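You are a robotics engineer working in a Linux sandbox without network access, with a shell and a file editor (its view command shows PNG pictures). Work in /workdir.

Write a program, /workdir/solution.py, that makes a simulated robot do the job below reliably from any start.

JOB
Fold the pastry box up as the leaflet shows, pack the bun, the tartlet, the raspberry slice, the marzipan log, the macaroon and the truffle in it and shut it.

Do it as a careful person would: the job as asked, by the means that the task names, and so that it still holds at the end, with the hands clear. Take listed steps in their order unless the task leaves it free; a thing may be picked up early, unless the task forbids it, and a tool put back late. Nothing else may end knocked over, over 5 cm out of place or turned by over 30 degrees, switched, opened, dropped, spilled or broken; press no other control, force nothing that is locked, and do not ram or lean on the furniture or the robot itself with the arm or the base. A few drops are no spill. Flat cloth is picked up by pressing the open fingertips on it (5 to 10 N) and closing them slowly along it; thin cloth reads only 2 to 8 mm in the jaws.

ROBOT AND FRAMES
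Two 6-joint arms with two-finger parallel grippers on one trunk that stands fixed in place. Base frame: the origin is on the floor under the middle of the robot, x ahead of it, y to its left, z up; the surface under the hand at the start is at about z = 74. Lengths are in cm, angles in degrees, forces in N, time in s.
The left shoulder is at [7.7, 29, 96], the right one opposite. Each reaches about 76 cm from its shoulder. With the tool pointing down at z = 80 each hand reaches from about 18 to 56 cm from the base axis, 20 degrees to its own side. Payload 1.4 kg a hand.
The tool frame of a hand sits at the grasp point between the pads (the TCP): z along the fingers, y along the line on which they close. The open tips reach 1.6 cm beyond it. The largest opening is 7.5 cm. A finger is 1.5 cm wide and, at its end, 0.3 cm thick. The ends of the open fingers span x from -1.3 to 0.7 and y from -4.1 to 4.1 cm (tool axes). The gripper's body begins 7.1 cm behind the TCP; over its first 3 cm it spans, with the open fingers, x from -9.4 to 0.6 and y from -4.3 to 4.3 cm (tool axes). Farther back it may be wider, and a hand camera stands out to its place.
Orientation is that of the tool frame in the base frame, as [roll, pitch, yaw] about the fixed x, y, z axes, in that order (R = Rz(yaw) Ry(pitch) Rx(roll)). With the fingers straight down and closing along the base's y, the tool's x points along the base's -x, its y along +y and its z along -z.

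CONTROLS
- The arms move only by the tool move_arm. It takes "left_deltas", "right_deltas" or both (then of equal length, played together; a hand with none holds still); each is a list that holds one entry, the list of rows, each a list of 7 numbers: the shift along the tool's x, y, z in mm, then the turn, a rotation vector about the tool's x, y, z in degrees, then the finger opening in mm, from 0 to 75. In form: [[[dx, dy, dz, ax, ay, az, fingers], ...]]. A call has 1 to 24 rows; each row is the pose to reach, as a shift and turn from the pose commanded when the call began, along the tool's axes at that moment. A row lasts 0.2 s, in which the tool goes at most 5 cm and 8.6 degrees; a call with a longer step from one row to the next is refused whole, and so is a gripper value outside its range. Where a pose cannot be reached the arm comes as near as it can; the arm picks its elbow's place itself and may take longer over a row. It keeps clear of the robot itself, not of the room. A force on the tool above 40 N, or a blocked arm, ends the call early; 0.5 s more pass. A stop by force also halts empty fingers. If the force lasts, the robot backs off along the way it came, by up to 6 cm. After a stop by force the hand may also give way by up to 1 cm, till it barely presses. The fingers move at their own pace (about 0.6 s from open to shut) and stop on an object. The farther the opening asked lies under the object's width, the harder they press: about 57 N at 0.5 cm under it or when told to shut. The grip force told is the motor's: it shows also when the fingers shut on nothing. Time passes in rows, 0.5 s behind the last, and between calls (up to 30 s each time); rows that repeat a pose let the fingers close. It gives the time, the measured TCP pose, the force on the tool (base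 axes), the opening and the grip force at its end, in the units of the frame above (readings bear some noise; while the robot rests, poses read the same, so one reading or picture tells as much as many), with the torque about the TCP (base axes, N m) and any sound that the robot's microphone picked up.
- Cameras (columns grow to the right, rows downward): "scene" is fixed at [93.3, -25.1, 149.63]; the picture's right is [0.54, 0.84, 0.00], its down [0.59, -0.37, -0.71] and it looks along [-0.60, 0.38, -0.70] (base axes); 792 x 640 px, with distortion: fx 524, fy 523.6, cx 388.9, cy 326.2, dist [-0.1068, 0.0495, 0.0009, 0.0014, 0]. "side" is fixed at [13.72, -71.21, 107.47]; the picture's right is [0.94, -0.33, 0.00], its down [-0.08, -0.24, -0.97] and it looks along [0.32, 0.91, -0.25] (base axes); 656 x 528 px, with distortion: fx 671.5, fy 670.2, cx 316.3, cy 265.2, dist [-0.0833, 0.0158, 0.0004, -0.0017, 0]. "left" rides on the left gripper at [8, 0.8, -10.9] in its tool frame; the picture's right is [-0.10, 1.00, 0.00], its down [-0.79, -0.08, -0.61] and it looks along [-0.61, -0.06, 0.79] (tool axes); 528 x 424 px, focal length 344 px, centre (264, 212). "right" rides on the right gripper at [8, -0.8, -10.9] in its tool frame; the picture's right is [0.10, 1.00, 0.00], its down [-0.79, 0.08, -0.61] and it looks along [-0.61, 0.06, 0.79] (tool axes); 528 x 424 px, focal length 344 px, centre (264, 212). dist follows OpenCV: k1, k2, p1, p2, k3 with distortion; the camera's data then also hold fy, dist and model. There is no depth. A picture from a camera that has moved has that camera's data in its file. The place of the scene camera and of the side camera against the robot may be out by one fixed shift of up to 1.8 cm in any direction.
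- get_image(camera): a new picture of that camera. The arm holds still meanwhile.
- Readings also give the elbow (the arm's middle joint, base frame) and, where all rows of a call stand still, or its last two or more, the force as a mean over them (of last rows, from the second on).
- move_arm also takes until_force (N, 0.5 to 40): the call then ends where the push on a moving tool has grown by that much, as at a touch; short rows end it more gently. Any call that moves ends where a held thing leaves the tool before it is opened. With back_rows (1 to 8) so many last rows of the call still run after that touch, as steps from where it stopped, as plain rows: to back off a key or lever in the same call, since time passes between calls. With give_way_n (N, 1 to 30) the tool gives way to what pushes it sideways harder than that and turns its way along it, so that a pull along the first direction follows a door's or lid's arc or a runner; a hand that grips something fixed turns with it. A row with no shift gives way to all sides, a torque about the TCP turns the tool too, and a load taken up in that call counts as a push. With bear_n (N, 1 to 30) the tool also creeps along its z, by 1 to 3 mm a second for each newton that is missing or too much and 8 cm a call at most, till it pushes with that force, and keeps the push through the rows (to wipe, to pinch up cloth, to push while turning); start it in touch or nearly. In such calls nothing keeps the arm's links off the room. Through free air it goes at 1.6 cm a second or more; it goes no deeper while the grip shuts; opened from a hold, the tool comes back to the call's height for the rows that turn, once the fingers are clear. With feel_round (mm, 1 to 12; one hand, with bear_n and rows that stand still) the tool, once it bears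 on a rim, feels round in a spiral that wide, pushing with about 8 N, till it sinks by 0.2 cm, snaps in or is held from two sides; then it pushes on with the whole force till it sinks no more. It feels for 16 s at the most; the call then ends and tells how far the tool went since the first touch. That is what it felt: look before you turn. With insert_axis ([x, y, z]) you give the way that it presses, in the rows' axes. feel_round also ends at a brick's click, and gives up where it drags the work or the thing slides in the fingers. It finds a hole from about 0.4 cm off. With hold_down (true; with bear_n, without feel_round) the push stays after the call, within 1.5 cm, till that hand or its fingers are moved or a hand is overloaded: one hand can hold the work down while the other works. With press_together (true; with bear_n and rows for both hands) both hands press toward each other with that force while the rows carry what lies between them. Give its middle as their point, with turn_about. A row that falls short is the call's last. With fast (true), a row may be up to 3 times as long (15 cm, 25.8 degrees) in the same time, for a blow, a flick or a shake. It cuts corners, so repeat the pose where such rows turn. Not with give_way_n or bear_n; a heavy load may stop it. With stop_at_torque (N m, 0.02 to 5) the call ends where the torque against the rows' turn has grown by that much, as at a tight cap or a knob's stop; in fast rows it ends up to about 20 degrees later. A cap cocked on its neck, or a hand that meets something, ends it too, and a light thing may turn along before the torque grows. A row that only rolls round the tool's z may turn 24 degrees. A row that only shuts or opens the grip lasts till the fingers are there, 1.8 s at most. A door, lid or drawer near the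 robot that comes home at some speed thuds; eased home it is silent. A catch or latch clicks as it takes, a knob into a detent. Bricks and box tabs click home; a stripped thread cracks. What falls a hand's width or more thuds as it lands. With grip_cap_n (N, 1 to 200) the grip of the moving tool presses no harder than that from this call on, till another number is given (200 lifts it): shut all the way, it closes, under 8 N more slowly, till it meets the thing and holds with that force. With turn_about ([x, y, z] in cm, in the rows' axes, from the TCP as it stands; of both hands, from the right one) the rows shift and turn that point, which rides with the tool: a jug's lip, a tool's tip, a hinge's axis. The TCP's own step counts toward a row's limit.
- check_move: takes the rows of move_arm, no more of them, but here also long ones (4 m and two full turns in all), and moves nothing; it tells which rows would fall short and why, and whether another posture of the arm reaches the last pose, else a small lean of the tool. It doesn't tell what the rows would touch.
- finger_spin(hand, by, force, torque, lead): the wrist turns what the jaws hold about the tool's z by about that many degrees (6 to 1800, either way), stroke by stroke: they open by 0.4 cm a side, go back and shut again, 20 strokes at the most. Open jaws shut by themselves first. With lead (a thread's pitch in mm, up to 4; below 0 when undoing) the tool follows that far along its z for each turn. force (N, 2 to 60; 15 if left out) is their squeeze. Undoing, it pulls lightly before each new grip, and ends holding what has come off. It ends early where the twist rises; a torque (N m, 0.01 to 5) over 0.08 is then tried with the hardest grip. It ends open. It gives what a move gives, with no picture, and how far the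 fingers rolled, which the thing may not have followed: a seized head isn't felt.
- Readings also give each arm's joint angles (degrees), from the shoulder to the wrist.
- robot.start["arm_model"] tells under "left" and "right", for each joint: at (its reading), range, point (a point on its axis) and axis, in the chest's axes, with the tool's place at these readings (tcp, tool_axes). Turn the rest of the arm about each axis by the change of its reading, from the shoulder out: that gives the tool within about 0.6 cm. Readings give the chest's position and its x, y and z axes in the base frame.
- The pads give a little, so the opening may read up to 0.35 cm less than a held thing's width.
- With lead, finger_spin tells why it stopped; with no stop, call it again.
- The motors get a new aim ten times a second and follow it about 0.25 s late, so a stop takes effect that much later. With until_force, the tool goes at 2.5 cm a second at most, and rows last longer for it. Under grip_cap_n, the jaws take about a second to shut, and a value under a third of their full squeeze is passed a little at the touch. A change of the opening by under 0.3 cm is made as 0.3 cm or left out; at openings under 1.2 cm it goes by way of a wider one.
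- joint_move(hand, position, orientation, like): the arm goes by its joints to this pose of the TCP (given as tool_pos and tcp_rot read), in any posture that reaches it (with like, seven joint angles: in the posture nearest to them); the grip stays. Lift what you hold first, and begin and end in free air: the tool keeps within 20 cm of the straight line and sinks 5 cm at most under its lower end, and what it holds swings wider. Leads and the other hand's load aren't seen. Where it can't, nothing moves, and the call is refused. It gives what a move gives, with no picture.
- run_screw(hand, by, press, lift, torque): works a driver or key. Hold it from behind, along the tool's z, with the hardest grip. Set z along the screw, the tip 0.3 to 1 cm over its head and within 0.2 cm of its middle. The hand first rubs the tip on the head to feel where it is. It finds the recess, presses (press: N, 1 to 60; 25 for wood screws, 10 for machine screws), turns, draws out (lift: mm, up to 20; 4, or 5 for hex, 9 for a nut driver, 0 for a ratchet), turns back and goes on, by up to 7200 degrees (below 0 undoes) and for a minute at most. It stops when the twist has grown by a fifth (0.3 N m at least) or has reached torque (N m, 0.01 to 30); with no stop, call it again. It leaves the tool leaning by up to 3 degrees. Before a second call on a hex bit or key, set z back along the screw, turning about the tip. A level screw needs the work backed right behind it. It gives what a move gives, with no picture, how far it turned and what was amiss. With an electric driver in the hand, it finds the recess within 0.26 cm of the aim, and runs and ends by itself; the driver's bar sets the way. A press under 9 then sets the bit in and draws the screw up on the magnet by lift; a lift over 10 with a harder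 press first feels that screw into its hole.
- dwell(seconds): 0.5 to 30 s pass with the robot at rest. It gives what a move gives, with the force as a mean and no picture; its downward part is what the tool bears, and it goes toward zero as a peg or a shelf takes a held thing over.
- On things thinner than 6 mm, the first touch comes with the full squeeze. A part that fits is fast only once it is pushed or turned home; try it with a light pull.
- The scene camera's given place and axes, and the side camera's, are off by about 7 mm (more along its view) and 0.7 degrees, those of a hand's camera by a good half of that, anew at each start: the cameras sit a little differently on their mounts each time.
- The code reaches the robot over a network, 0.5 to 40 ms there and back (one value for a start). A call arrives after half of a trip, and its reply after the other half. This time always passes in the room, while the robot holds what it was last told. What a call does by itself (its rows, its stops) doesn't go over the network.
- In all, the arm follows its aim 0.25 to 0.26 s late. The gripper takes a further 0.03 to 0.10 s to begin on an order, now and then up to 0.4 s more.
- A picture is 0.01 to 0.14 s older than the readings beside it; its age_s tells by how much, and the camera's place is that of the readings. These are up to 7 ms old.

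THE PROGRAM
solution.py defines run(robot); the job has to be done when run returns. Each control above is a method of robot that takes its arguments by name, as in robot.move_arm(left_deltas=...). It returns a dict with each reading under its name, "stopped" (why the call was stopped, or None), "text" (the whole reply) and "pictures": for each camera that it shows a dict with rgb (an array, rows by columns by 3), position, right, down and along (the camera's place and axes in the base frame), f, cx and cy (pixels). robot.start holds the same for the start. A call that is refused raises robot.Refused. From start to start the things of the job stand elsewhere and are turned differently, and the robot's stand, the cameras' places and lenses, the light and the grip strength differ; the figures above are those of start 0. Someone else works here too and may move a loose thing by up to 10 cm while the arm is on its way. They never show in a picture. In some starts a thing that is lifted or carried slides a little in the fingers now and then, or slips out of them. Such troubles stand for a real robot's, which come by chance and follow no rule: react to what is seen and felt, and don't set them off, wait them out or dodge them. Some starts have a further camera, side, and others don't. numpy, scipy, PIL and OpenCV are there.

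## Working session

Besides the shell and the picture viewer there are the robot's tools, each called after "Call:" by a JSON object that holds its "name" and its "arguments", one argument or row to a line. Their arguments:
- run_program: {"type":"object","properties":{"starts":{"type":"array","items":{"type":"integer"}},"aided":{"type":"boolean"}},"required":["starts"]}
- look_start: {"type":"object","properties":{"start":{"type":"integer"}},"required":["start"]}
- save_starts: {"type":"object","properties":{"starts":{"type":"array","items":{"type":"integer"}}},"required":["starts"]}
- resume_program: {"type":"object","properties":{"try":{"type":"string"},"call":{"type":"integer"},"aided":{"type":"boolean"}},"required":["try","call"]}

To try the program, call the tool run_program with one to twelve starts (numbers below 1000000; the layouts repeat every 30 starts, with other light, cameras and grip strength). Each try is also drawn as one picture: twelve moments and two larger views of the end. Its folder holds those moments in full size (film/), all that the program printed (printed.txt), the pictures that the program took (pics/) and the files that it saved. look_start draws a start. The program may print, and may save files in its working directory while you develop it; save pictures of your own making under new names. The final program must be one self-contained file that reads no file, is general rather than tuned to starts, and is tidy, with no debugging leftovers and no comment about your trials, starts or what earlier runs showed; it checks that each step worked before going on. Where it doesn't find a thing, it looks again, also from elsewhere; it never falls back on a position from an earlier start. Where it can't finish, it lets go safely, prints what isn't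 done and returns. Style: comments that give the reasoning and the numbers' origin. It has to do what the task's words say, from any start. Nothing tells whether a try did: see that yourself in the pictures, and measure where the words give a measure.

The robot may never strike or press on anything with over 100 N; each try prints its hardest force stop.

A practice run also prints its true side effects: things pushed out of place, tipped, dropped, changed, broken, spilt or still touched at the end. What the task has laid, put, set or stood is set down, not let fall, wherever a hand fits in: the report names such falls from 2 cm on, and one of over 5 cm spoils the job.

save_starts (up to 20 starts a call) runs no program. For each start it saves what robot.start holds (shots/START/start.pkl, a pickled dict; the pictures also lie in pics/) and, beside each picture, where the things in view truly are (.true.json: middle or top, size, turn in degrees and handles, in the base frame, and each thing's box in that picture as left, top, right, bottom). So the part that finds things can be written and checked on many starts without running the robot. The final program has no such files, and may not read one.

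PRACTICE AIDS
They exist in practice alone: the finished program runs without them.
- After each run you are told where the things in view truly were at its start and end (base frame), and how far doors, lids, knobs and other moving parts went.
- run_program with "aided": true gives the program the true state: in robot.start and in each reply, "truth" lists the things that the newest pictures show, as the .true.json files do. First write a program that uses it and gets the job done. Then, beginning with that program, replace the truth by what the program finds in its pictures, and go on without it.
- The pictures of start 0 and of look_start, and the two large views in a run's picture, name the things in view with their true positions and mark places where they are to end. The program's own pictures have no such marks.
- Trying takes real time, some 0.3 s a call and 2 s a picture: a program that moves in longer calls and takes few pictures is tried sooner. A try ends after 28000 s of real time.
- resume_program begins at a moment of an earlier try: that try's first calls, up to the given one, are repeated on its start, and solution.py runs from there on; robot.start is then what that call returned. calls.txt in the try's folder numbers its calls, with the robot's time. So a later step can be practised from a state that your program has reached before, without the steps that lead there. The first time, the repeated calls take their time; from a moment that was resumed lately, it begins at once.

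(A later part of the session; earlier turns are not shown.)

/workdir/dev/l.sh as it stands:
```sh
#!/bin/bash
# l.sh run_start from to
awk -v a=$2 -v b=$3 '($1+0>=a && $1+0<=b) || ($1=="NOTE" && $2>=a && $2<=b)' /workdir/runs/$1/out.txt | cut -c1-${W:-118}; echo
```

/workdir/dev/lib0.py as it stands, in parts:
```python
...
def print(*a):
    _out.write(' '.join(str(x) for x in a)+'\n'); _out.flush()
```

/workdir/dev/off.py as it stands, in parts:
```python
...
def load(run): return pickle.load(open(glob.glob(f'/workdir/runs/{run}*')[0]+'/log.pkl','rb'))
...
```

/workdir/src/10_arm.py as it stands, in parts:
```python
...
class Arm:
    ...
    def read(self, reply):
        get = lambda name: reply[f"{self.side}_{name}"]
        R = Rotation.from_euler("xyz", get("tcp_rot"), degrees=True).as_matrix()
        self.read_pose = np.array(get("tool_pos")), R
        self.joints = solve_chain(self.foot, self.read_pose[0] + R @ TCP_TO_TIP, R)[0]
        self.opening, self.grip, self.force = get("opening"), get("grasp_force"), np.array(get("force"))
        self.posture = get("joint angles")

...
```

Call:
{"name": "run_program", "arguments": {
  "starts": [34,43,48,54,56,41,44,40],
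  "aided": true
}}

```text
start 34: the program ran to its end; ended at 966 s after 354 calls; force stops 0; side effects: none; picture: runs/076_start34/film.png
truly, at the start (base frame, cm): pastry box middle [43.9, 24.2, 74.1], turned -102.0 degrees; bun middle [55.9, 1.2, 75.8], turned -86.0 degrees; pastry box inside top [44.0, 24.2, 74.3], turned -102.0 degrees; tartlet middle [56.5, -8.4, 75.6], turned -86.0 degrees; raspberry slice middle [47.4, 0.7, 75.7], turned -86.0 degrees; marzipan log middle [48.1, -8.9, 75.9], turned -86.0 degrees; macaroon middle [39.0, 0.1, 75.9], turned -86.0 degrees; truffle middle [39.6, -9.5, 75.9], turned -86.0 degrees; pastry box right front ear middle [31.0, 15.1, 74.1], turned to -0.0 degrees (shut 90.0, open 0.0); pastry box right side middle [41.5, 12.9, 74.1], turned to 0.0 degrees (shut 90.0, open 0.0); pastry box inner wall middle [28.2, 27.5, 74.1], turned to -0.0 degrees (shut 90.0, open 0.0); pastry box wall top middle [30.9, 27.0, 74.1], turned to -0.0 degrees (shut 90.0, open 0.0); pastry box front wall middle [33.5, 26.4, 74.1], turned to -0.0 degrees (shut 90.0, open 0.0); pastry board middle [47.8, -4.1, 74.4], turned -86.0 degrees; pastry box right back ear middle [51.8, 10.7, 74.1], turned to 0.0 degrees (shut 90.0, open 0.0); pastry box left front ear middle [35.8, 37.7, 74.1], turned to -0.0 degrees (shut 90.0, open 0.0)
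truly, at the end (base frame, cm): pastry box middle [49.0, 27.0, 74.1], turned 5.0 degrees; bun middle [55.9, 1.2, 75.8], turned -86.0 degrees; pastry box inside top [49.0, 27.2, 74.3], turned 5.0 degrees; tartlet middle [56.5, -8.4, 75.6], turned -86.0 degrees; raspberry slice middle [47.4, 0.7, 75.7], turned -86.0 degrees; marzipan log middle [48.1, -8.9, 75.9], turned -86.0 degrees; macaroon middle [39.0, 0.1, 75.9], turned -86.0 degrees; truffle middle [39.6, -9.5, 75.9], turned -86.0 degrees; pastry box left side middle [39.5, 26.2, 76.5], turned to 81.9 degrees (shut 90.0, open 0.0); pastry box left back ear middle [38.6, 36.6, 76.5], turned to -1.0 degrees (shut 90.0, open 0.0); pastry box left front ear middle [40.4, 15.5, 76.5], turned to -0.8 degrees (shut 90.0, open 0.0); pastry box left lid wing middle [36.7, 46.9, 74.2], turned to 0.2 degrees (shut 90.0, open 0.0); pastry box back wall middle [48.1, 37.5, 74.2], turned to 0.2 degrees (shut 90.0, open 0.0); pastry box front wall middle [49.9, 16.4, 74.2], turned to 0.2 degrees (shut 90.0, open 0.0); pastry box wall top middle [50.1, 13.7, 74.2], turned to -0.1 degrees (shut 90.0, open 0.0); pastry box lid middle [47.2, 47.5, 74.2], turned to -0.2 degrees (shut 90.0, open 0.0)
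truly, parts that move: pastry box right front ear turns from 90 (shut) to 0 (open) degrees: -0 at the start, -8.9 to 0.1 on the way, -0.8 at the end; pastry box right side turns from 90 (shut) to 0 (open) degrees: 0 at the start, 0 to 139.4 on the way, 81.6 at the end; pastry box inner wall turns from 90 (shut) to 0 (open) degrees: -0 at the start, -0 to -0 on the way, -0 at the end; pastry box wall top turns from 90 (shut) to 0 (open) degrees: -0 at the start, -0.1 to -0 on the way, -0.1 at the end; pastry box front wall turns from 90 (shut) to 0 (open) degrees: -0 at the start, -0 to 0.4 on the way, 0.2 at the end; pastry box right back ear turns from 90 (shut) to 0 (open) degrees: 0 at the start, -8.9 to 0.1 on the way, -0.8 at the end; pastry box left front ear turns from 90 (shut) to 0 (open) degrees: -0 at the start, -7.6 to -0 on the way, -0.8 at the end; pastry box back wall turns from 90 (shut) to 0 (open) degrees: -0 at the start, -0.3 to 0.2 on the way, 0.2 at the end

start 43: the program ran to its end; ended at 580 s after 269 calls; force stops 4, the hardest at 40 N; side effects: none; picture: runs/076_start43/film.png
truly, at the start (base frame, cm): pastry box middle [45.7, 24.9, 74.1], turned -1.0 degrees; bun middle [53.2, -25.6, 75.8], turned 120.0 degrees; pastry box inside top [45.7, 25.0, 74.3], turned -1.0 degrees; tartlet middle [48.4, -17.3, 75.6], turned 120.0 degrees; raspberry slice middle [60.6, -21.3, 75.7], turned 120.0 degrees; marzipan log middle [55.7, -13.0, 75.9], turned 120.0 degrees; macaroon middle [67.9, -17.0, 75.9], turned 120.0 degrees; truffle middle [63.1, -8.7, 75.9], turned 120.0 degrees; pastry box left front ear middle [33.9, 14.4, 74.1], turned to -0.0 degrees (shut 90.0, open 0.0); pastry box left side middle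 [34.1, 25.2, 74.1], turned to 0.0 degrees (shut 90.0, open 0.0); pastry box wall top middle [45.3, 11.5, 74.1], turned to -0.0 degrees (shut 90.0, open 0.0); pastry box front wall middle [45.4, 14.3, 74.1], turned to -0.0 degrees (shut 90.0, open 0.0); pastry box inner wall middle [45.3, 8.9, 74.1], turned to -0.0 degrees (shut 90.0, open 0.0); pastry box left back ear middle [34.4, 35.7, 74.1], turned to 0.0 degrees (shut 90.0, open 0.0); pastry box right front ear middle [57.0, 13.8, 74.1], turned to -0.0 degrees (shut 90.0, open 0.0); pastry box back wall middle [46.0, 35.4, 74.1], turned to -0.0 degrees (shut 90.0, open 0.0)
truly, at the end (base frame, cm): pastry box middle [36.1, 23.2, 74.2], turned -5.0 degrees; bun middle [53.2, -25.6, 75.8], turned 120.0 degrees; pastry box inside top [36.1, 23.3, 74.3], turned -5.0 degrees; tartlet middle [48.4, -17.3, 75.6], turned 120.0 degrees; raspberry slice middle [60.6, -21.3, 75.7], turned 120.0 degrees; marzipan log middle [55.7, -13.0, 75.9], turned 120.0 degrees; macaroon middle [67.9, -17.0, 75.9], turned 120.0 degrees; truffle middle [63.1, -8.7, 75.9], turned 120.0 degrees; pastry box left side middle [26.3, 24.1, 76.5], turned to 72.2 degrees (shut 90.0, open 0.0); pastry box left front ear middle [25.2, 13.4, 76.4], turned to -0.0 degrees (shut 90.0, open 0.0); pastry box front wall middle [35.1, 12.6, 74.2], turned to 0.0 degrees (shut 90.0, open 0.0); pastry box right side middle [45.5, 22.3, 76.5], turned to 82.3 degrees (shut 90.0, open 0.0); pastry box right front ear middle [44.6, 11.6, 76.5], turned to -1.1 degrees (shut 90.0, open 0.0); pastry box wall top middle [34.8, 9.9, 74.2], turned to -0.1 degrees (shut 90.0, open 0.0); pastry box inner wall middle [34.6, 7.2, 74.2], turned to -0.0 degrees (shut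 90.0, open 0.0); pastry box left back ear middle [27.2, 34.6, 76.4], turned to 0.1 degrees (shut 90.0, open 0.0)
truly, parts that move: pastry box left front ear turns from 90 (shut) to 0 (open) degrees: -0 at the start, -0 to -0 on the way, -0 at the end; pastry box left side turns from 90 (shut) to 0 (open) degrees: 0 at the start, 0 to 126.7 on the way, 72.2 at the end; pastry box wall top turns from 90 (shut) to 0 (open) degrees: -0 at the start, -0.1 to -0 on the way, -0.1 at the end; pastry box front wall turns from 90 (shut) to 0 (open) degrees: -0 at the start, -0 to 0.5 on the way, 0 at the end; pastry box inner wall turns from 90 (shut) to 0 (open) degrees: -0 at the start, -0 to -0 on the way, -0 at the end; pastry box left back ear turns from 90 (shut) to 0 (open) degrees: 0 at the start, 0 to 0.1 on the way, 0.1 at the end; pastry box right front ear turns from 90 (shut) to 0 (open) degrees: -0 at the start, -6.7 to 0.1 on the way, -1.1 at the end; pastry box back wall turns from 90 (shut) to 0 (open) degrees: -0 at the start, -0.3 to 1.1 on the way, 0 at the end

start 48: the program ran to its end; ended at 1208 s after 455 calls; force stops 2, the hardest at 40 N; side effects: none; picture: runs/076_start48/film.png
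truly, at the start (base frame, cm): pastry box middle [37.1, 5.6, 74.1], turned -80.0 degrees; bun middle [23.8, -33.2, 75.8], turned 103.0 degrees; pastry box inside top [37.2, 5.6, 74.3], turned -80.0 degrees; tartlet middle [21.6, -23.9, 75.6], turned 103.0 degrees; raspberry slice middle [32.1, -31.3, 75.7], turned 103.0 degrees; marzipan log middle [29.9, -21.9, 75.9], turned 103.0 degrees; macaroon middle [40.4, -29.3, 75.9], turned 103.0 degrees; truffle middle [38.2, -20.0, 75.9], turned 103.0 degrees; pastry box front wall middle [26.6, 3.8, 74.1], turned to -0.0 degrees (shut 90.0, open 0.0); pastry box wall top middle [23.9, 3.3, 74.1], turned to -0.0 degrees (shut 90.0, open 0.0); pastry box inner wall middle [21.3, 2.9, 74.1], turned to -0.0 degrees (shut 90.0, open 0.0); pastry box right front ear middle [28.4, -7.6, 74.1], turned to -0.0 degrees (shut 90.0, open 0.0); pastry box right side middle [39.0, -5.8, 74.1], turned to 0.0 degrees (shut 90.0, open 0.0); pastry box left front ear middle [24.5, 15.2, 74.1], turned to -0.0 degrees (shut 90.0, open 0.0); pastry box left side middle [35.1, 17.0, 74.1], turned to 0.0 degrees (shut 90.0, open 0.0); pastry box back wall middle [47.5, 7.4, 74.1], turned to -0.0 degrees (shut 90.0, open 0.0)
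truly, at the end (base frame, cm): pastry box middle [41.5, 19.4, 74.1], turned 0.0 degrees; bun middle [23.8, -33.2, 75.8], turned 103.0 degrees; pastry box inside top [41.5, 19.6, 74.3], turned 0.0 degrees; tartlet middle [21.6, -23.9, 75.6], turned 103.0 degrees; raspberry slice middle [32.1, -31.3, 75.7], turned 103.0 degrees; marzipan log middle [29.9, -21.9, 75.9], turned 103.0 degrees; macaroon middle [40.4, -29.3, 75.9], turned 103.0 degrees; truffle middle [38.2, -20.0, 75.9], turned 103.0 degrees; pastry box left side middle [32.0, 19.4, 76.5], turned to 81.6 degrees (shut 90.0, open 0.0); pastry box left back ear middle [32.0, 29.9, 76.5], turned to -1.0 degrees (shut 90.0, open 0.0); pastry box left front ear middle [32.0, 8.7, 76.5], turned to -1.0 degrees (shut 90.0, open 0.0); pastry box back wall middle [41.6, 30.0, 74.2], turned to 0.0 degrees (shut 90.0, open 0.0); pastry box right side middle [51.0, 19.4, 76.5], turned to 82.2 degrees (shut 90.0, open 0.0); pastry box front wall middle [41.5, 8.8, 74.2], turned to 0.2 degrees (shut 90.0, open 0.0); pastry box right back ear middle [51.1, 29.9, 76.5], turned to -0.9 degrees (shut 90.0, open 0.0); pastry box wall top middle [41.5, 6.1, 74.2], turned to 0.0 degrees (shut 90.0, open 0.0)
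truly, parts that move: pastry box front wall turns from 90 (shut) to 0 (open) degrees: -0 at the start, -0.1 to 1.1 on the way, 0.2 at the end; pastry box wall top turns from 90 (shut) to 0 (open) degrees: -0 at the start, -0 to 0.1 on the way, 0 at the end; pastry box inner wall turns from 90 (shut) to 0 (open) degrees: -0 at the start, -0.1 to 0.1 on the way, -0.1 at the end; pastry box right front ear turns from 90 (shut) to 0 (open) degrees: -0 at the start, -8.4 to 0.6 on the way, -1 at the end; pastry box right side turns from 90 (shut) to 0 (open) degrees: 0 at the start, 0 to 140.2 on the way, 82.2 at the end; pastry box left front ear turns from 90 (shut) to 0 (open) degrees: -0 at the start, -5.9 to -0 on the way, -1 at the end; pastry box left side turns from 90 (shut) to 0 (open) degrees: 0 at the start, 0 to 137.3 on the way, 81.6 at the end; pastry box back wall turns from 90 (shut) to 0 (open) degrees: -0 at the start, -1.4 to 1 on the way, 0 at the end

start 54: the program ran to its end; ended at 770 s after 288 calls; force stops 0; side effects: none; picture: runs/076_start54/film.png
truly, at the start (base frame, cm): pastry box middle [41.5, 37.7, 74.1], turned 38.0 degrees; bun middle [46.5, -11.1, 75.8], turned 127.0 degrees; pastry box inside top [41.4, 37.8, 74.3], turned 38.0 degrees; tartlet middle [40.7, -3.4, 75.6], turned 127.0 degrees; raspberry slice middle [53.3, -5.9, 75.7], turned 127.0 degrees; marzipan log middle [47.5, 1.7, 75.9], turned 127.0 degrees; macaroon middle [60.1, -0.8, 75.9], turned 127.0 degrees; truffle middle [54.3, 6.8, 75.9], turned 127.0 degrees; pastry box left front ear middle [39.0, 22.1, 74.1], turned to -0.0 degrees (shut 90.0, open 0.0); pastry box left side middle [32.4, 30.5, 74.1], turned to 0.0 degrees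 (shut 90.0, open 0.0); pastry box front wall middle [48.0, 29.4, 74.1], turned to -0.0 degrees (shut 90.0, open 0.0); pastry box left back ear middle [25.9, 38.8, 74.1], turned to 0.0 degrees (shut 90.0, open 0.0); pastry box wall top middle [49.7, 27.2, 74.1], turned to -0.0 degrees (shut 90.0, open 0.0); pastry box inner wall middle [51.4, 25.1, 74.1], turned to -0.0 degrees (shut 90.0, open 0.0); pastry box back wall middle [35.0, 46.0, 74.1], turned to -0.0 degrees (shut 90.0, open 0.0); pastry box left lid wing middle [20.3, 47.6, 74.1], turned to 0.0 degrees (shut 90.0, open 0.0)
truly, at the end (base frame, cm): pastry box middle [40.9, 26.3, 74.1], turned -11.0 degrees; bun middle [46.6, -11.2, 75.8], turned 127.0 degrees; pastry box inside top [40.9, 26.5, 74.3], turned -11.0 degrees; tartlet middle [40.8, -3.5, 75.6], turned 127.0 degrees; raspberry slice middle [53.4, -6.1, 75.7], turned 127.0 degrees; marzipan log middle [47.6, 1.6, 75.9], turned 127.0 degrees; macaroon middle [60.2, -0.9, 75.9], turned 127.0 degrees; truffle middle [54.4, 6.7, 75.9], turned 127.0 degrees; pastry box left side middle [31.6, 28.1, 76.5], turned to 81.2 degrees (shut 90.0, open 0.0); pastry box left back ear middle [33.5, 38.4, 76.5], turned to -1.0 degrees (shut 90.0, open 0.0); pastry box left front ear middle [29.5, 17.5, 76.5], turned to -1.0 degrees (shut 90.0, open 0.0); pastry box back wall middle [42.9, 36.7, 74.2], turned to 0.0 degrees (shut 90.0, open 0.0); pastry box left lid wing middle [34.5, 48.8, 74.2], turned to 0.2 degrees (shut 90.0, open 0.0); pastry box front wall middle [38.9, 15.9, 74.2], turned to 0.2 degrees (shut 90.0, open 0.0); pastry box wall top middle [38.4, 13.2, 74.2], turned to 0.1 degrees (shut 90.0, open 0.0); pastry box right side middle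 [50.2, 24.5, 76.5], turned to 82.0 degrees (shut 90.0, open 0.0)
truly, parts that move: pastry box left front ear turns from 90 (shut) to 0 (open) degrees: -0 at the start, -5.3 to -0 on the way, -1 at the end; pastry box left side turns from 90 (shut) to 0 (open) degrees: 0 at the start, 0 to 137.1 on the way, 81.2 at the end; pastry box front wall turns from 90 (shut) to 0 (open) degrees: -0 at the start, -0 to 0.7 on the way, 0.2 at the end; pastry box left back ear turns from 90 (shut) to 0 (open) degrees: 0 at the start, -5.3 to 0.2 on the way, -1 at the end; pastry box wall top turns from 90 (shut) to 0 (open) degrees: -0 at the start, -0 to 0.1 on the way, 0.1 at the end; pastry box inner wall turns from 90 (shut) to 0 (open) degrees: -0 at the start, -0 to 0.1 on the way, 0.1 at the end; pastry box back wall turns from 90 (shut) to 0 (open) degrees: -0 at the start, -1 to 0.4 on the way, 0 at the end; pastry box left lid wing turns from 90 (shut) to 0 (open) degrees: 0 at the start, 0 to 0.2 on the way, 0.2 at the end

start 56: the program ran to its end; ended at 837 s after 318 calls; force stops 1, the hardest at 40 N; side effects: none; picture: runs/076_start56/film.png
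truly, at the start (base frame, cm): pastry box middle [46.3, 25.8, 74.1], turned 11.0 degrees; bun middle [34.9, -7.4, 75.8], turned 61.0 degrees; pastry box inside top [46.3, 25.9, 74.3], turned 11.0 degrees; tartlet middle [39.6, 1.0, 75.6], turned 61.0 degrees; raspberry slice middle [42.4, -11.5, 75.7], turned 61.0 degrees; marzipan log middle [47.0, -3.1, 75.9], turned 61.0 degrees; macaroon middle [49.8, -15.6, 75.9], turned 61.0 degrees; truffle middle [54.5, -7.2, 75.9], turned 61.0 degrees; pastry box left side middle [34.9, 23.6, 74.1], turned to 0.0 degrees (shut 90.0, open 0.0); pastry box left front ear middle [37.0, 13.0, 74.1], turned to -0.0 degrees (shut 90.0, open 0.0); pastry box left back ear middle [32.9, 33.9, 74.1], turned to 0.0 degrees (shut 90.0, open 0.0); pastry box front wall middle [48.3, 15.4, 74.1], turned to -0.0 degrees (shut 90.0, open 0.0); pastry box wall top middle [48.9, 12.7, 74.1], turned to -0.0 degrees (shut 90.0, open 0.0); pastry box back wall middle [44.3, 36.2, 74.1], turned to -0.0 degrees (shut 90.0, open 0.0); pastry box inner wall middle [49.4, 10.1, 74.1], turned to -0.0 degrees (shut 90.0, open 0.0); pastry box left lid wing middle [31.9, 44.3, 74.1], turned to 0.0 degrees (shut 90.0, open 0.0)
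truly, at the end (base frame, cm): pastry box middle [46.3, 28.6, 74.1], turned 3.0 degrees; bun middle [34.9, -7.4, 75.8], turned 61.0 degrees; pastry box inside top [46.3, 28.7, 74.3], turned 3.0 degrees; tartlet middle [39.6, 1.0, 75.6], turned 61.0 degrees; raspberry slice middle [42.4, -11.5, 75.7], turned 61.0 degrees; marzipan log middle [47.0, -3.1, 75.9], turned 61.0 degrees; macaroon middle [49.8, -15.7, 75.9], turned 61.0 degrees; truffle middle [54.4, -7.3, 75.9], turned 61.0 degrees; pastry box left side middle [36.8, 28.0, 76.5], turned to 82.2 degrees (shut 90.0, open 0.0); pastry box left back ear middle [36.2, 38.5, 76.5], turned to -0.8 degrees (shut 90.0, open 0.0); pastry box left front ear middle [37.3, 17.3, 76.5], turned to -0.8 degrees (shut 90.0, open 0.0); pastry box left lid wing middle [34.6, 48.9, 74.2], turned to 0.2 degrees (shut 90.0, open 0.0); pastry box back wall middle [45.7, 39.1, 74.2], turned to 0.0 degrees (shut 90.0, open 0.0); pastry box front wall middle [46.8, 18.0, 74.2], turned to 0.0 degrees (shut 90.0, open 0.0); pastry box wall top middle [47.0, 15.3, 74.2], turned to 0.0 degrees (shut 90.0, open 0.0); pastry box lid middle [45.2, 49.2, 74.2], turned to -0.0 degrees (shut 90.0, open 0.0)
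truly, parts that move: pastry box left side turns from 90 (shut) to 0 (open) degrees: 0 at the start, 0 to 138.7 on the way, 82.2 at the end; pastry box left front ear turns from 90 (shut) to 0 (open) degrees: -0 at the start, -8.7 to -0 on the way, -0.8 at the end; pastry box left back ear turns from 90 (shut) to 0 (open) degrees: 0 at the start, -8.6 to 0.1 on the way, -0.8 at the end; pastry box front wall turns from 90 (shut) to 0 (open) degrees: -0 at the start, -0 to 0.8 on the way, 0 at the end; pastry box wall top turns from 90 (shut) to 0 (open) degrees: -0 at the start, -0 to -0 on the way, 0 at the end; pastry box back wall turns from 90 (shut) to 0 (open) degrees: -0 at the start, -0.9 to 0.2 on the way, 0 at the end; pastry box inner wall turns from 90 (shut) to 0 (open) degrees: -0 at the start, -0 to -0 on the way, -0 at the end; pastry box left lid wing turns from 90 (shut) to 0 (open) degrees: 0 at the start, 0 to 0.2 on the way, 0.2 at the end

start 41: the program ran to its end; ended at 799 s after 315 calls; force stops 0; side effects: none; picture: runs/076_start41/film.png
truly, at the start (base frame, cm): pastry box middle [29.8, 14.9, 74.1], turned -24.0 degrees; bun middle [31.7, -38.0, 75.8], turned 140.0 degrees; pastry box inside top [29.9, 15.1, 74.3], turned -24.0 degrees; tartlet middle [24.4, -31.8, 75.6], turned 140.0 degrees; raspberry slice middle [37.2, -31.5, 75.7], turned 140.0 degrees; marzipan log middle [29.9, -25.3, 75.9], turned 140.0 degrees; macaroon middle [42.8, -25.0, 75.9], turned 140.0 degrees; truffle middle [35.4, -18.8, 75.9], turned 140.0 degrees; pastry box wall top middle [24.3, 2.8, 74.1], turned to -0.0 degrees (shut 90.0, open 0.0); pastry box front wall middle [25.5, 5.3, 74.1], turned to -0.0 degrees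 (shut 90.0, open 0.0); pastry box inner wall middle [23.2, 0.3, 74.1], turned to -0.0 degrees (shut 90.0, open 0.0); pastry box right front ear middle [35.9, 0.4, 74.1], turned to -0.0 degrees (shut 90.0, open 0.0); pastry box right side middle [40.4, 10.2, 74.1], turned to 0.0 degrees (shut 90.0, open 0.0); pastry box left front ear middle [14.9, 9.9, 74.1], turned to -0.0 degrees (shut 90.0, open 0.0); pastry board middle [33.6, -28.4, 74.4], turned 140.0 degrees; pastry box left side middle [19.3, 19.7, 74.1], turned to 0.0 degrees (shut 90.0, open 0.0)
truly, at the end (base frame, cm): pastry box middle [35.3, 22.3, 74.1], turned -4.0 degrees; bun middle [31.7, -38.0, 75.8], turned 140.0 degrees; pastry box inside top [35.3, 22.5, 74.3], turned -4.0 degrees; tartlet middle [24.4, -31.8, 75.6], turned 140.0 degrees; raspberry slice middle [37.2, -31.5, 75.7], turned 140.0 degrees; marzipan log middle [29.9, -25.3, 75.9], turned 140.0 degrees; macaroon middle [42.8, -25.0, 75.9], turned 140.0 degrees; truffle middle [35.4, -18.8, 75.9], turned 140.0 degrees; pastry box left front ear middle [25.1, 12.2, 76.5], turned to -0.6 degrees (shut 90.0, open 0.0); pastry box left side middle [25.8, 22.9, 76.5], turned to 82.0 degrees (shut 90.0, open 0.0); pastry box front wall middle [34.6, 11.8, 74.2], turned to 0.2 degrees (shut 90.0, open 0.0); pastry box wall top middle [34.4, 9.0, 74.2], turned to -0.0 degrees (shut 90.0, open 0.0); pastry box right front ear middle [44.1, 11.0, 76.5], turned to -1.1 degrees (shut 90.0, open 0.0); pastry box right side middle [44.7, 21.7, 76.6], turned to 83.2 degrees (shut 90.0, open 0.0); pastry box inner wall middle [34.2, 6.3, 74.2], turned to -0.0 degrees (shut 90.0, open 0.0); pastry box left back ear middle [26.5, 33.4, 76.5], turned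 to -0.7 degrees (shut 90.0, open 0.0)
truly, parts that move: pastry box wall top turns from 90 (shut) to 0 (open) degrees: -0 at the start, -0 to -0 on the way, -0 at the end; pastry box front wall turns from 90 (shut) to 0 (open) degrees: -0 at the start, -0 to 0.5 on the way, 0.2 at the end; pastry box inner wall turns from 90 (shut) to 0 (open) degrees: -0 at the start, -0 to -0 on the way, -0 at the end; pastry box right front ear turns from 90 (shut) to 0 (open) degrees: -0 at the start, -7.3 to -0 on the way, -1.1 at the end; pastry box right side turns from 90 (shut) to 0 (open) degrees: 0 at the start, 0 to 139.7 on the way, 83.2 at the end; pastry box left front ear turns from 90 (shut) to 0 (open) degrees: -0 at the start, -10.6 to 0.2 on the way, -0.6 at the end; pastry box left side turns from 90 (shut) to 0 (open) degrees: 0 at the start, 0 to 141.2 on the way, 82 at the end; pastry box back wall turns from 90 (shut) to 0 (open) degrees: -0 at the start, -0.6 to 0.2 on the way, 0 at the end

start 44: the program ran to its end; ended at 871 s after 329 calls; force stops 0; side effects: none; picture: runs/076_start44/film.png
truly, at the start (base frame, cm): pastry box middle [41.2, 24.8, 74.1], turned -86.0 degrees; bun middle [27.3, 1.1, 75.8], turned 9.0 degrees; pastry box inside top [41.3, 24.8, 74.3], turned -86.0 degrees; tartlet middle [36.8, 2.5, 75.6], turned 9.0 degrees; raspberry slice middle [28.6, -7.3, 75.7], turned 9.0 degrees; marzipan log middle [38.1, -5.9, 75.9], turned 9.0 degrees; macaroon middle [29.8, -15.7, 75.9], turned 9.0 degrees; truffle middle [39.3, -14.3, 75.9], turned 9.0 degrees; pastry box right front ear middle [31.3, 12.5, 74.1], turned to -0.0 degrees (shut 90.0, open 0.0); pastry board middle [33.3, -6.6, 74.4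], turned 9.0 degrees; pastry box right side middle [42.0, 13.3, 74.1], turned to 0.0 degrees (shut 90.0, open 0.0); pastry box front wall middle [30.6, 24.0, 74.1], turned to -0.0 degrees (shut 90.0, open 0.0); pastry box wall top middle [27.9, 23.8, 74.1], turned to -0.0 degrees (shut 90.0, open 0.0); pastry box inner wall middle [25.2, 23.6, 74.1], turned to 0.0 degrees (shut 90.0, open 0.0); pastry box right back ear middle [52.5, 14.1, 74.1], turned to 0.0 degrees (shut 90.0, open 0.0); pastry box left front ear middle [29.6, 35.6, 74.1], turned to -0.0 degrees (shut 90.0, open 0.0)
truly, at the end (base frame, cm): pastry box middle [42.3, 28.7, 74.1], turned 4.0 degrees; bun middle [27.3, 1.1, 75.8], turned 9.0 degrees; pastry box inside top [42.3, 28.9, 74.3], turned 4.0 degrees; tartlet middle [36.8, 2.5, 75.6], turned 9.0 degrees; raspberry slice middle [28.6, -7.3, 75.7], turned 9.0 degrees; marzipan log middle [38.1, -5.9, 75.9], turned 9.0 degrees; macaroon middle [29.8, -15.7, 75.9], turned 9.0 degrees; truffle middle [39.3, -14.3, 75.9], turned 9.0 degrees; pastry box left back ear middle [32.1, 38.5, 76.5], turned to -0.8 degrees (shut 90.0, open 0.0); pastry box left lid wing middle [30.3, 48.9, 74.2], turned to 0.2 degrees (shut 90.0, open 0.0); pastry box left side middle [32.9, 28.0, 76.5], turned to 82.3 degrees (shut 90.0, open 0.0); pastry box back wall middle [41.6, 39.3, 74.1], turned to 0.0 degrees (shut 90.0, open 0.0); pastry box lid middle [40.9, 49.3, 74.1], turned to -0.0 degrees (shut 90.0, open 0.0); pastry box lid flap middle [40.2, 58.9, 74.2], turned to 0.0 degrees (shut 90.0, open 0.0); pastry box right back ear middle [51.0, 39.9, 76.5], turned to -0.3 degrees (shut 90.0, open 0.0); pastry box left front ear middle [33.6, 17.3, 76.5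], turned to -0.8 degrees (shut 90.0, open 0.0)
truly, parts that move: pastry box right front ear turns from 90 (shut) to 0 (open) degrees: -0 at the start, -12.3 to 0.2 on the way, -0.4 at the end; pastry box right side turns from 90 (shut) to 0 (open) degrees: 0 at the start, 0 to 142 on the way, 83.3 at the end; pastry box front wall turns from 90 (shut) to 0 (open) degrees: -0 at the start, -0 to 0.3 on the way, 0.3 at the end; pastry box wall top turns from 90 (shut) to 0 (open) degrees: -0 at the start, -0 to -0 on the way, -0 at the end; pastry box inner wall turns from 90 (shut) to 0 (open) degrees: 0 at the start, 0 to 0 on the way, -0 at the end; pastry box right back ear turns from 90 (shut) to 0 (open) degrees: 0 at the start, -12.6 to 0.6 on the way, -0.3 at the end; pastry box left front ear turns from 90 (shut) to 0 (open) degrees: -0 at the start, -8.2 to -0 on the way, -0.8 at the end; pastry box back wall turns from 90 (shut) to 0 (open) degrees: -0 at the start, -0.3 to 0.7 on the way, 0 at the end

start 40: the program ran to its end; ended at 562 s after 224 calls; force stops 0; side effects: none; picture: runs/076_start40/film.png
truly, at the start (base frame, cm): pastry box middle [41.6, 25.3, 74.1], turned -88.0 degrees; bun middle [31.9, -11.0, 75.8], turned 112.0 degrees; pastry box inside top [41.8, 25.3, 74.3], turned -88.0 degrees; tartlet middle [28.4, -2.1, 75.6], turned 112.0 degrees; raspberry slice middle [39.8, -7.9, 75.7], turned 112.0 degrees; marzipan log middle [36.3, 1.1, 75.9], turned 112.0 degrees; macaroon middle [47.7, -4.7, 75.9], turned 112.0 degrees; truffle middle [44.2, 4.2, 75.9], turned 112.0 degrees; pastry box right front ear middle [31.2, 13.4, 74.1], turned to -0.0 degrees (shut 90.0, open 0.0); pastry box wall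 top middle [28.3, 24.9, 74.1], turned to -0.0 degrees (shut 90.0, open 0.0); pastry box inner wall middle [25.6, 24.8, 74.1], turned to 0.0 degrees (shut 90.0, open 0.0); pastry box front wall middle [31.0, 25.0, 74.1], turned to -0.0 degrees (shut 90.0, open 0.0); pastry box right side middle [41.9, 13.7, 74.1], turned to 0.0 degrees (shut 90.0, open 0.0); pastry box left front ear middle [30.5, 36.5, 74.1], turned to -0.0 degrees (shut 90.0, open 0.0); pastry board middle [38.0, -3.4, 74.4], turned 112.0 degrees; pastry box left side middle [41.3, 36.8, 74.1], turned to 0.0 degrees (shut 90.0, open 0.0)
truly, at the end (base frame, cm): pastry box middle [28.9, 29.7, 74.1], turned -8.0 degrees; bun middle [31.8, -11.2, 75.8], turned 111.0 degrees; pastry box inside top [28.9, 29.8, 74.3], turned -8.0 degrees; tartlet middle [28.4, -2.2, 75.6], turned 111.0 degrees; raspberry slice middle [39.8, -8.2, 75.7], turned 111.0 degrees; marzipan log middle [36.4, 0.8, 75.9], turned 111.0 degrees; macaroon middle [47.7, -5.1, 75.9], turned 111.0 degrees; truffle middle [44.3, 3.8, 75.9], turned 111.0 degrees; pastry box right front ear middle [36.7, 17.7, 76.5], turned to -0.6 degrees (shut 90.0, open 0.0); pastry box front wall middle [27.4, 19.2, 74.2], turned to 0.1 degrees (shut 90.0, open 0.0); pastry box wall top middle [27.0, 16.5, 74.2], turned to 0.0 degrees (shut 90.0, open 0.0); pastry box right side middle [38.2, 28.3, 76.5], turned to 82.6 degrees (shut 90.0, open 0.0); pastry box left front ear middle [16.9, 20.5, 76.1], turned to 0.0 degrees (shut 90.0, open 0.0); pastry box inner wall middle [26.6, 13.8, 74.2], turned to -0.0 degrees (shut 90.0, open 0.0); pastry box left side middle [18.4, 31.1, 76.1], turned to 54.4 degrees (shut 90.0, open 0.0); pastry box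 right back ear middle [39.7, 38.7, 76.5], turned to -0.6 degrees (shut 90.0, open 0.0)
truly, parts that move: pastry box right front ear turns from 90 (shut) to 0 (open) degrees: -0 at the start, -8.8 to 0.1 on the way, -0.6 at the end; pastry box wall top turns from 90 (shut) to 0 (open) degrees: -0 at the start, -0 to -0 on the way, 0 at the end; pastry box inner wall turns from 90 (shut) to 0 (open) degrees: 0 at the start, 0 to 0 on the way, -0 at the end; pastry box front wall turns from 90 (shut) to 0 (open) degrees: -0 at the start, -0 to 0.3 on the way, 0.1 at the end; pastry box right side turns from 90 (shut) to 0 (open) degrees: 0 at the start, 0 to 139.1 on the way, 82.6 at the end; pastry box left front ear turns from 90 (shut) to 0 (open) degrees: -0 at the start, -0 to -0 on the way, 0 at the end; pastry box left side turns from 90 (shut) to 0 (open) degrees: 0 at the start, 0 to 100.3 on the way, 54.4 at the end; pastry box back wall turns from 90 (shut) to 0 (open) degrees: -0 at the start, -0.5 to 0.5 on the way, 0 at the end
```

```bash
cd /workdir && python dev/sum.py 076 | cut -c1-520; n=$(grep -m1 -o ">> [0-9]* flatten" runs/076_start41/out.txt | cut -d' ' -f2); bash dev/l.sh 076_start41 $((n+3)) $((n+14))
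```

```text
#### 076_start34 
 [bearings 24] 24:pinch →lS=18; 44:overfold →lS=57; 59:pinch →rS=13; 79:pinch →rS=25; 99:overfold →rS=82; 113:flatten →rS=82; 127:flatten →rS=83; 141:flatten →rS=83; 155:flatten →rS=83; 170:slide(37,25,1) →; 185:flatten →rS=84; 199:slide(39,26,20) →; 213:overfold →lS=80; 227:flatten →lS=81; 242:flatten →lS=81; 256:flatten →lS=82; 270:flatten →lS=82; 284:slide(37,25,-0) →; 299:flatten →lS=81; 312:flatten →lS=81; 326:flatten →lS=81; 340:flatten →lS=81; 
!! GiveUp the left side isn't folded END 354 None
#### 076_start40 
 [bearings 25] 25:pinch →lS=18; 45:overfold →lS=57; 58:pinch →rS=18; 79:overfold →rS=56; 94:overfold →rS=82; 109:flatten →rS=83; 124:slide(34,29,-1) →; 139:flatten →rS=84; 153:flatten →rS=83; 168:flatten →rS=83; 182:slide(35,29,-3) →; 194:flatten →rS=83; 208:flatten !BLOCKED! →rS=83; 
!! GiveUp the right side isn't folded END 224 None
#### 076_start41 
 [bearings 25] 25:pinch →rS=17; 46:pinch →rS=24; 67:overfold →rS=58; 81:slide(39,24,42) →; 96:pinch →lS=20; 116:overfold →lS=56; 129:overfold →lS=82; 143:flatten →lS=85; 158:slide(37,22,-1) →; 173:overfold →rS=83; 187:flatten →rS=84; 201:flatten →rS=84; 216:flatten →rS=83; 231:flatten →rS=83; 245:flatten →rS=83; 259:flatten →rS=83; 273:slide(37,22,-0) →; 285:flatten →rS=84; 300:flatten →rS=84; 
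!! GiveUp the right side isn't folded END 315 None
#### 076_start43 
 [bearings 25] 25:pinch !40N! →lS=-0; 40:pinch →lS=7; 61:pinch →lS=26; 82:overfold →lS=74; 97:slide(39,22,-1) →; 110:pinch !40N! →rS=-2; 127:pinch →rS=5; 147:pinch →rS=10; 170:pinch !40N! →rS=11; 185:pinch !40N! →rS=15; 206:pinch →rS=20; 227:overfold →rS=58; 241:overfold →rS=83; 255:flatten →rS=83; 
!! GiveUp the right side isn't folded END 269 None
#### 076_start44 
 [bearings 25] 25:pinch →lS=11; 45:pinch →lS=28; 65:overfold →lS=83; 79:pinch →rS=18; 100:overfold →rS=55; 115:overfold →rS=82; 130:flatten →rS=85; 145:slide(37,28,-0) →; 161:flatten →lS=81; 174:flatten →lS=81; 189:flatten →lS=81; 204:slide(37,28,2) →; 217:flatten →lS=81; 232:flatten →lS=81; 246:slide(37,27,1) →; 258:flatten →lS=81; 272:flatten →lS=81; 287:slide(38,28,0) →; 300:flatten →lS=81; 315:flatten →lS=81; 
!! GiveUp the left side isn't folded END 329 None
#### 076_start48 
 [bearings 25] 25:pinch !40N! →lS=13; 46:pinch →lS=28; 67:overfold →lS=74; 81:slide(33,5,-74) →; 93:pinch →rS=12; 113:pinch !40N! →rS=17; 134:overfold →rS=56; 149:overfold →rS=82; 164:flatten →rS=84; 178:flatten →rS=84; 191:slide(39,20,-1) →; 206:flatten →rS=85; 220:flatten →lS=81; 234:slide(37,19,-5) →; 246:flatten →lS=81; 261:slide(37,20,-7) →; 274:flatten →lS=81; 289:slide(38,19,-2) →; 301:flatten →lS=81; 316:slide(38,19,-1) →; 329:flatten →lS=81; 344:slide(39,19,-1) →; 357:flatten →lS=82; 371:slide(38,19,-3) →;
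!! GiveUp the left side isn't folded END 455 None
#### 076_start54 
 [bearings 24] 24:pinch →lS=20; 44:overfold →lS=57; 58:pinch →rS=17; 78:slide(39,29,20) →; 91:overfold →rS=59; 105:overfold →rS=83; 120:flatten →rS=85; 133:slide(39,30,21) →; 147:overfold →lS=80; 161:flatten →lS=81; 174:flatten →lS=81; 188:flatten →lS=81; 203:flatten →lS=81; 218:slide(37,26,-1) →; 231:flatten →lS=80; 246:flatten →lS=80; 260:flatten →lS=80; 274:flatten →lS=80; 
!! GiveUp the left side isn't folded END 288 None
#### 076_start56 
 [bearings 25] 25:pinch !40N! →lS=-1; 40:pinch →lS=18; 60:overfold →lS=59; 75:slide(39,29,18) →; 87:pinch →rS=17; 107:overfold →rS=57; 122:overfold →rS=83; 137:flatten →rS=83; 150:flatten →rS=85; 164:slide(39,29,19) →; 177:overfold →lS=80; 191:flatten →lS=81; 205:flatten →lS=82; 220:flatten →lS=81; 234:flatten →lS=82; 247:flatten →lS=82; 261:slide(39,27,-1) →; 275:flatten →lS=81; 289:flatten →lS=81; 303:flatten →lS=81; 
!! GiveUp the left side isn't folded END 318 None
147 l -7.8,-0.1,6.45 z-3,-0 o7.15 g0 f0,-0,2
148 l -7.8,-0.1,6.17 z-3,0 o7.15 g0 f-0,-1,-0
149 l -7.7,-0.1,0.01 z-3,-0 o6.53 g0 f-2,1,17 @39.1,25.0,42.2 t0
150 l -5.8,0.0,0.63 z-29,-0 o3.22 g3 f-2,-0,14 lS=136 lFE=-4 lBE=-4
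151 l -6.2,0.0,0.61 z-31,-0 o2.29 g4 f-4,2,16 rS=57 lS=140 lFE=-8 lBE=-8
152 l -6.1,0.1,0.57 z-32,-1 o2.29 g5 f-3,0,15 lS=141 lFE=-11 lBE=-11
153 l -9.4,0.1,7.39 z-10,1 o6.84 g0 f0,-0,-4 lS=84 lFE=-1 lBE=-1 @40.1,26.4,44.2 t0
154 l 1.5,5.8,17.02 z-12,-7 o0.00 g42 f-2,1,-1
156 l -10.4,2.3,17.94 z-0,5 o0.00 g42 f-2,6,-2
157 l -15.6,-6.1,17.13 z12,7 o0.00 g43 f-2,3,-1
```

```bash
cd /workdir && cat > dev/t36.py <<'EOF'
import sys,pickle,re
for run in sys.argv[1:]:
    log=pickle.load(open(f'runs/{run}/log.pkl','rb')); txt=open(f'runs/{run}/out.txt').read()
    ev={int(m[1]):m[2] for m in re.finditer(r'>> (\d+) (overfold|flatten|fold_ear|slide|scoop_hook|lift_front|raise_front|lock_front|hold_down|pinch_up)',txt)}
    out=[];last=None
    for e in log:
        T=e[5]
        if e[0] in ev:
            g=lambda n:T.get('pastry box '+n,{}).get('now',0)
            out.append(f"{e[0]}:{ev[e[0]][:5]}({g('left side'):.0f},{g('right side'):.0f})")
            if ev[e[0]]=='lock_front': break
    print(run,' '.join(out))
EOF
python dev/t36.py 073_start54 073_start56 073_start58 073_start41
```

```text
073_start54 24:pinch(0,0) 44:overf(20,0) 57:slide(56,1) 68:pinch(55,1) 88:pinch(55,10) 109:overf(54,19) 124:overf(54,57) 139:overf(54,82) 152:slide(80,82) 185:hold_(80,82) 191:fold_(80,82) 199:fold_(80,82) 207:fold_(81,82) 216:fold_(81,82) 231:pinch(81,82) 252:hold_(81,82) 256:scoop(81,82) 272:overf(81,82) 286:slide(81,82) 299:hold_(81,82) 303:lift_(81,82) 318:hold_(78,80) 323:raise(78,80) 339:hold_(75,77) 344:lock_(75,77)
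073_start56 25:pinch(0,0) 45:overf(20,0) 59:overf(20,0) 74:slide(57,1) 87:pinch(55,1) 107:pinch(55,18) 128:overf(55,30) 143:overf(55,82) 156:slide(79,82) 190:hold_(78,82) 196:fold_(78,82) 205:fold_(78,83) 213:fold_(79,83) 221:fold_(80,82) 237:pinch(79,83) 258:slide(79,83) 271:hold_(79,83) 276:scoop(79,83) 292:overf(79,83) 307:slide(79,83) 320:slide(80,82) 334:hold_(79,82) 339:lift_(79,82) 353:slide(78,80) 366:slide(79,80) 380:slide(79,80) 393:hold_(79,80) 397:raise(79,80) 413:hold_(75,77) 418:lock_(75,77)
073_start58 24:pinch(0,0) 38:pinch(0,0) 59:overf(19,0) 73:slide(57,1) 86:pinch(57,1) 106:pinch(56,16) 127:overf(56,22) 142:overf(56,58) 157:slide(55,82) 169:overf(55,81) 182:slide(81,81) 216:hold_(80,81) 221:fold_(80,81) 229:fold_(80,82) 237:fold_(81,82) 246:fold_(81,82) 262:pinch(81,82) 283:hold_(81,82) 289:scoop(81,82) 305:overf(81,82) 319:slide(81,82) 331:hold_(81,82) 336:lift_(81,82) 351:hold_(79,80) 356:raise(79,80) 371:hold_(76,76) 375:raise(76,76) 391:hold_(75,77) 396:lock_(75,77)
073_start41 25:pinch(0,0) 46:pinch(0,17) 67:overf(0,24) 82:slide(1,57) 97:pinch(1,57) 117:overf(21,57) 132:overf(56,57) 146:slide(82,56) 159:overf(80,56) 192:hold_(80,82) 198:fold_(80,82) 207:fold_(80,82) 216:fold_(82,82) 225:fold_(82,82) 241:pinch(82,83) 262:hold_(82,83) 268:scoop(82,83) 284:overf(82,83) 299:hold_(82,83) 304:lift_(82,83) 319:hold_(80,81) 324:raise(80,81) 340:hold_(76,77) 345:raise(76,77) 361:hold_(75,76) 366:lock_(75,76)
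```

```bash
cd /workdir && bash dev/l.sh 076_start43 28 36; bash dev/l.sh 076_start43 113 123; bash dev/l.sh 076_start43 130 143;  bash dev/l.sh 076_start43 174 181; bash dev/l.sh 076_start56 28 35; bash dev/l.sh 076_start48 28 41
```

```text
28 l -10.7,-0.1,1.33 z3,0 o7.44 g0 f-1,1,2
29 l -11.0,-0.0,1.08 z2,-0 o7.44 g0 f-1,-0,-1
30 l -11.0,-0.0,-0.01 z2,0 o7.44 g0 f4,1,10
31 l -11.6,0.1,-0.50 z1,0 o6.93 g0 f-2,1,26
   NOTE 32 stopped in row 2 (left hand): the force on the tool passed its limit at 40 N (the readings are from after t
32 l -11.0,-0.1,0.05 z2,-0 o6.53 g0 f3,0,3
33 l -11.8,0.0,7.32 z1,0 o7.50 g0 f-1,2,-2
34 l -12.3,-0.0,10.26 z-0,1 o7.50 g0 f-1,0,-2
35 l -12.1,-0.0,10.56 z0,0 o7.50 g0 f0,-0,-1
36 l -15.6,-3.7,16.93 z13,4 o0.00 g39 f0,0,-1

114 l 11.0,0.0,1.46 z-2,-0 o7.48 g0 f-1,1,2
115 l 10.7,0.0,1.04 z-2,-0 o7.48 g0 f-5,2,-1
116 l 10.8,0.3,-0.12 z-3,0 o7.46 g0 f-0,0,7
117 l 10.9,0.3,-0.54 z-2,1 o6.82 g0 f1,-0,22
118 l 10.1,0.2,-0.75 z-3,0 o6.27 g8 f6,1,21
   NOTE 119 stopped in row 5 (left hand): the force on the tool passed its limit at 40 N (the readings are from after 
119 l 11.1,0.1,0.59 z8,-1 o5.83 g0 f2,0,2 rS=-0
120 l 9.9,0.1,7.32 z5,-0 o7.50 g0 f-1,-0,-2 @39.3,21.7,-2.1 t0
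121 l 9.2,0.2,9.64 z3,1 o7.50 g0 f-3,1,-2
122 l 9.8,0.1,10.58 z5,-0 o7.50 g0 f-2,-0,-1
123 l -2.4,-6.2,17.01 z12,7 o0.00 g40 f1,-1,0

130 l 11.1,0.1,1.49 z-2,-0 o7.50 g0 f-4,2,2
131 l 11.0,0.2,1.10 z-2,-0 o7.50 g0 f5,-1,-2
132 l 11.0,0.1,-0.15 z-3,-0 o7.48 g0 f-6,1,8
133 l 11.1,-0.0,-0.51 z-2,-1 o6.89 g0 f6,-1,22
134 l 10.4,-0.1,-0.66 z-3,-0 o6.14 g14 f1,-0,22
135 l 10.0,-0.1,-0.13 z7,-1 o6.05 g10 f6,-2,22 rS=14
136 l 10.0,-0.1,-0.13 z7,-1 o6.05 g10 f6,-1,22
137 l 9.4,0.0,0.04 z16,-0 o4.36 g0 f2,-0,24 rS=6
138 l 9.1,-0.0,-0.03 z15,-1 o3.96 g0 f1,0,23
139 l 9.1,0.1,0.25 z24,0 o3.96 g0 f2,0,25
140 l 9.0,0.1,0.24 z24,0 o3.96 g0 f-1,-1,26
141 l 10.7,-0.0,1.75 z29,0 o4.05 g0 f-4,1,3
142 l 12.9,-0.0,7.06 z0,0 o7.50 g0 f-10,3,-1
143 l 7.2,10.4,16.82 z-3,-14 o0.00 g40 f4,-0,0

174 l 11.0,0.2,1.41 z-2,-0 o7.48 g0 f-0,-0,-1
175 l 11.0,-0.0,-0.14 z-2,-0 o7.48 g0 f-0,-1,8
176 l 10.8,-0.1,-0.52 z-2,-0 o6.89 g2 f-2,1,22
   NOTE 177 stopped in row 4 (left hand): the force on the tool passed its limit at 40 N (the readings are from after 
177 l 10.6,0.1,0.02 z-2,0 o6.09 g0 f4,-1,1
178 l 10.8,0.0,6.98 z-3,0 o7.48 g0 f-1,-0,-2
179 l 10.4,0.1,9.90 z-4,-0 o7.48 g0 f-9,2,-2
180 l 10.7,0.0,10.57 z-3,0 o7.48 g0 f0,0,-1
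181 l 7.2,10.4,16.82 z-3,-13 o0.00 g40 f3,-0,1

28 l -10.9,-0.2,1.40 z3,-0 o7.50 g0 f1,-0,2
29 l -11.3,-0.1,0.90 z2,-0 o7.50 g0 f-1,0,-1
30 l -11.1,-0.0,0.01 z2,0 o7.47 g0 f1,1,10
31 l -11.7,0.3,-0.47 z1,1 o6.90 g2 f-1,1,25
   NOTE 32 stopped in row 2 (left hand): the force on the tool passed its limit at 40 N (the readings are from after t
32 l -10.9,-0.1,0.09 z2,-1 o6.50 g0 f-0,-0,2
33 l -12.2,0.2,7.42 z0,0 o7.50 g0 f-0,0,-2
34 l -13.0,0.5,10.09 z-1,1 o7.50 g0 f1,1,-2
35 l -12.5,0.2,10.58 z-0,0 o7.50 g0 f-4,1,-2

28 l -11.0,0.0,1.40 z2,0 o7.47 g0 f-1,-0,2
29 l -11.1,-0.4,1.00 z2,-0 o7.47 g0 f-1,-1,-1
30 l -11.2,0.0,-0.23 z2,0 o7.47 g0 f2,3,6
31 l -10.9,-0.0,-0.41 z2,0 o6.90 g2 f1,0,23
32 l -10.7,-0.0,-0.39 z2,0 o6.54 g13 f-5,-1,24
33 l -10.5,-0.0,0.25 z-8,-0 o6.48 g8 f-9,-1,22 lS=15
34 l -10.5,-0.0,0.25 z-8,-0 o6.48 g8 f-7,-1,23
35 l -10.2,-0.0,0.78 z-18,-0 o6.33 g10 f-9,-4,22 lS=28
36 l -10.2,-0.0,0.79 z-18,-0 o6.33 g10 f-7,-2,22
37 l -9.9,0.0,1.20 z-27,-0 o6.09 g7 f-9,-3,22 lS=40
   NOTE 38 stopped (left hand): the force on the tool passed its limit at 40 N (the readings are from after the stop);
38 l -10.8,-0.3,1.78 z-28,-1 o5.67 g0 f-6,-1,23 lS=17
39 l -8.9,-0.2,8.95 z-29,-1 o7.47 g0 f-2,-2,-2 @37.3,4.9,-80.8 t0
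40 l -9.1,-0.2,10.63 z-29,-1 o7.47 g0 f0,0,-2
41 l -9.0,-0.2,10.63 z-29,-1 o7.47 g0 f1,1,0
```

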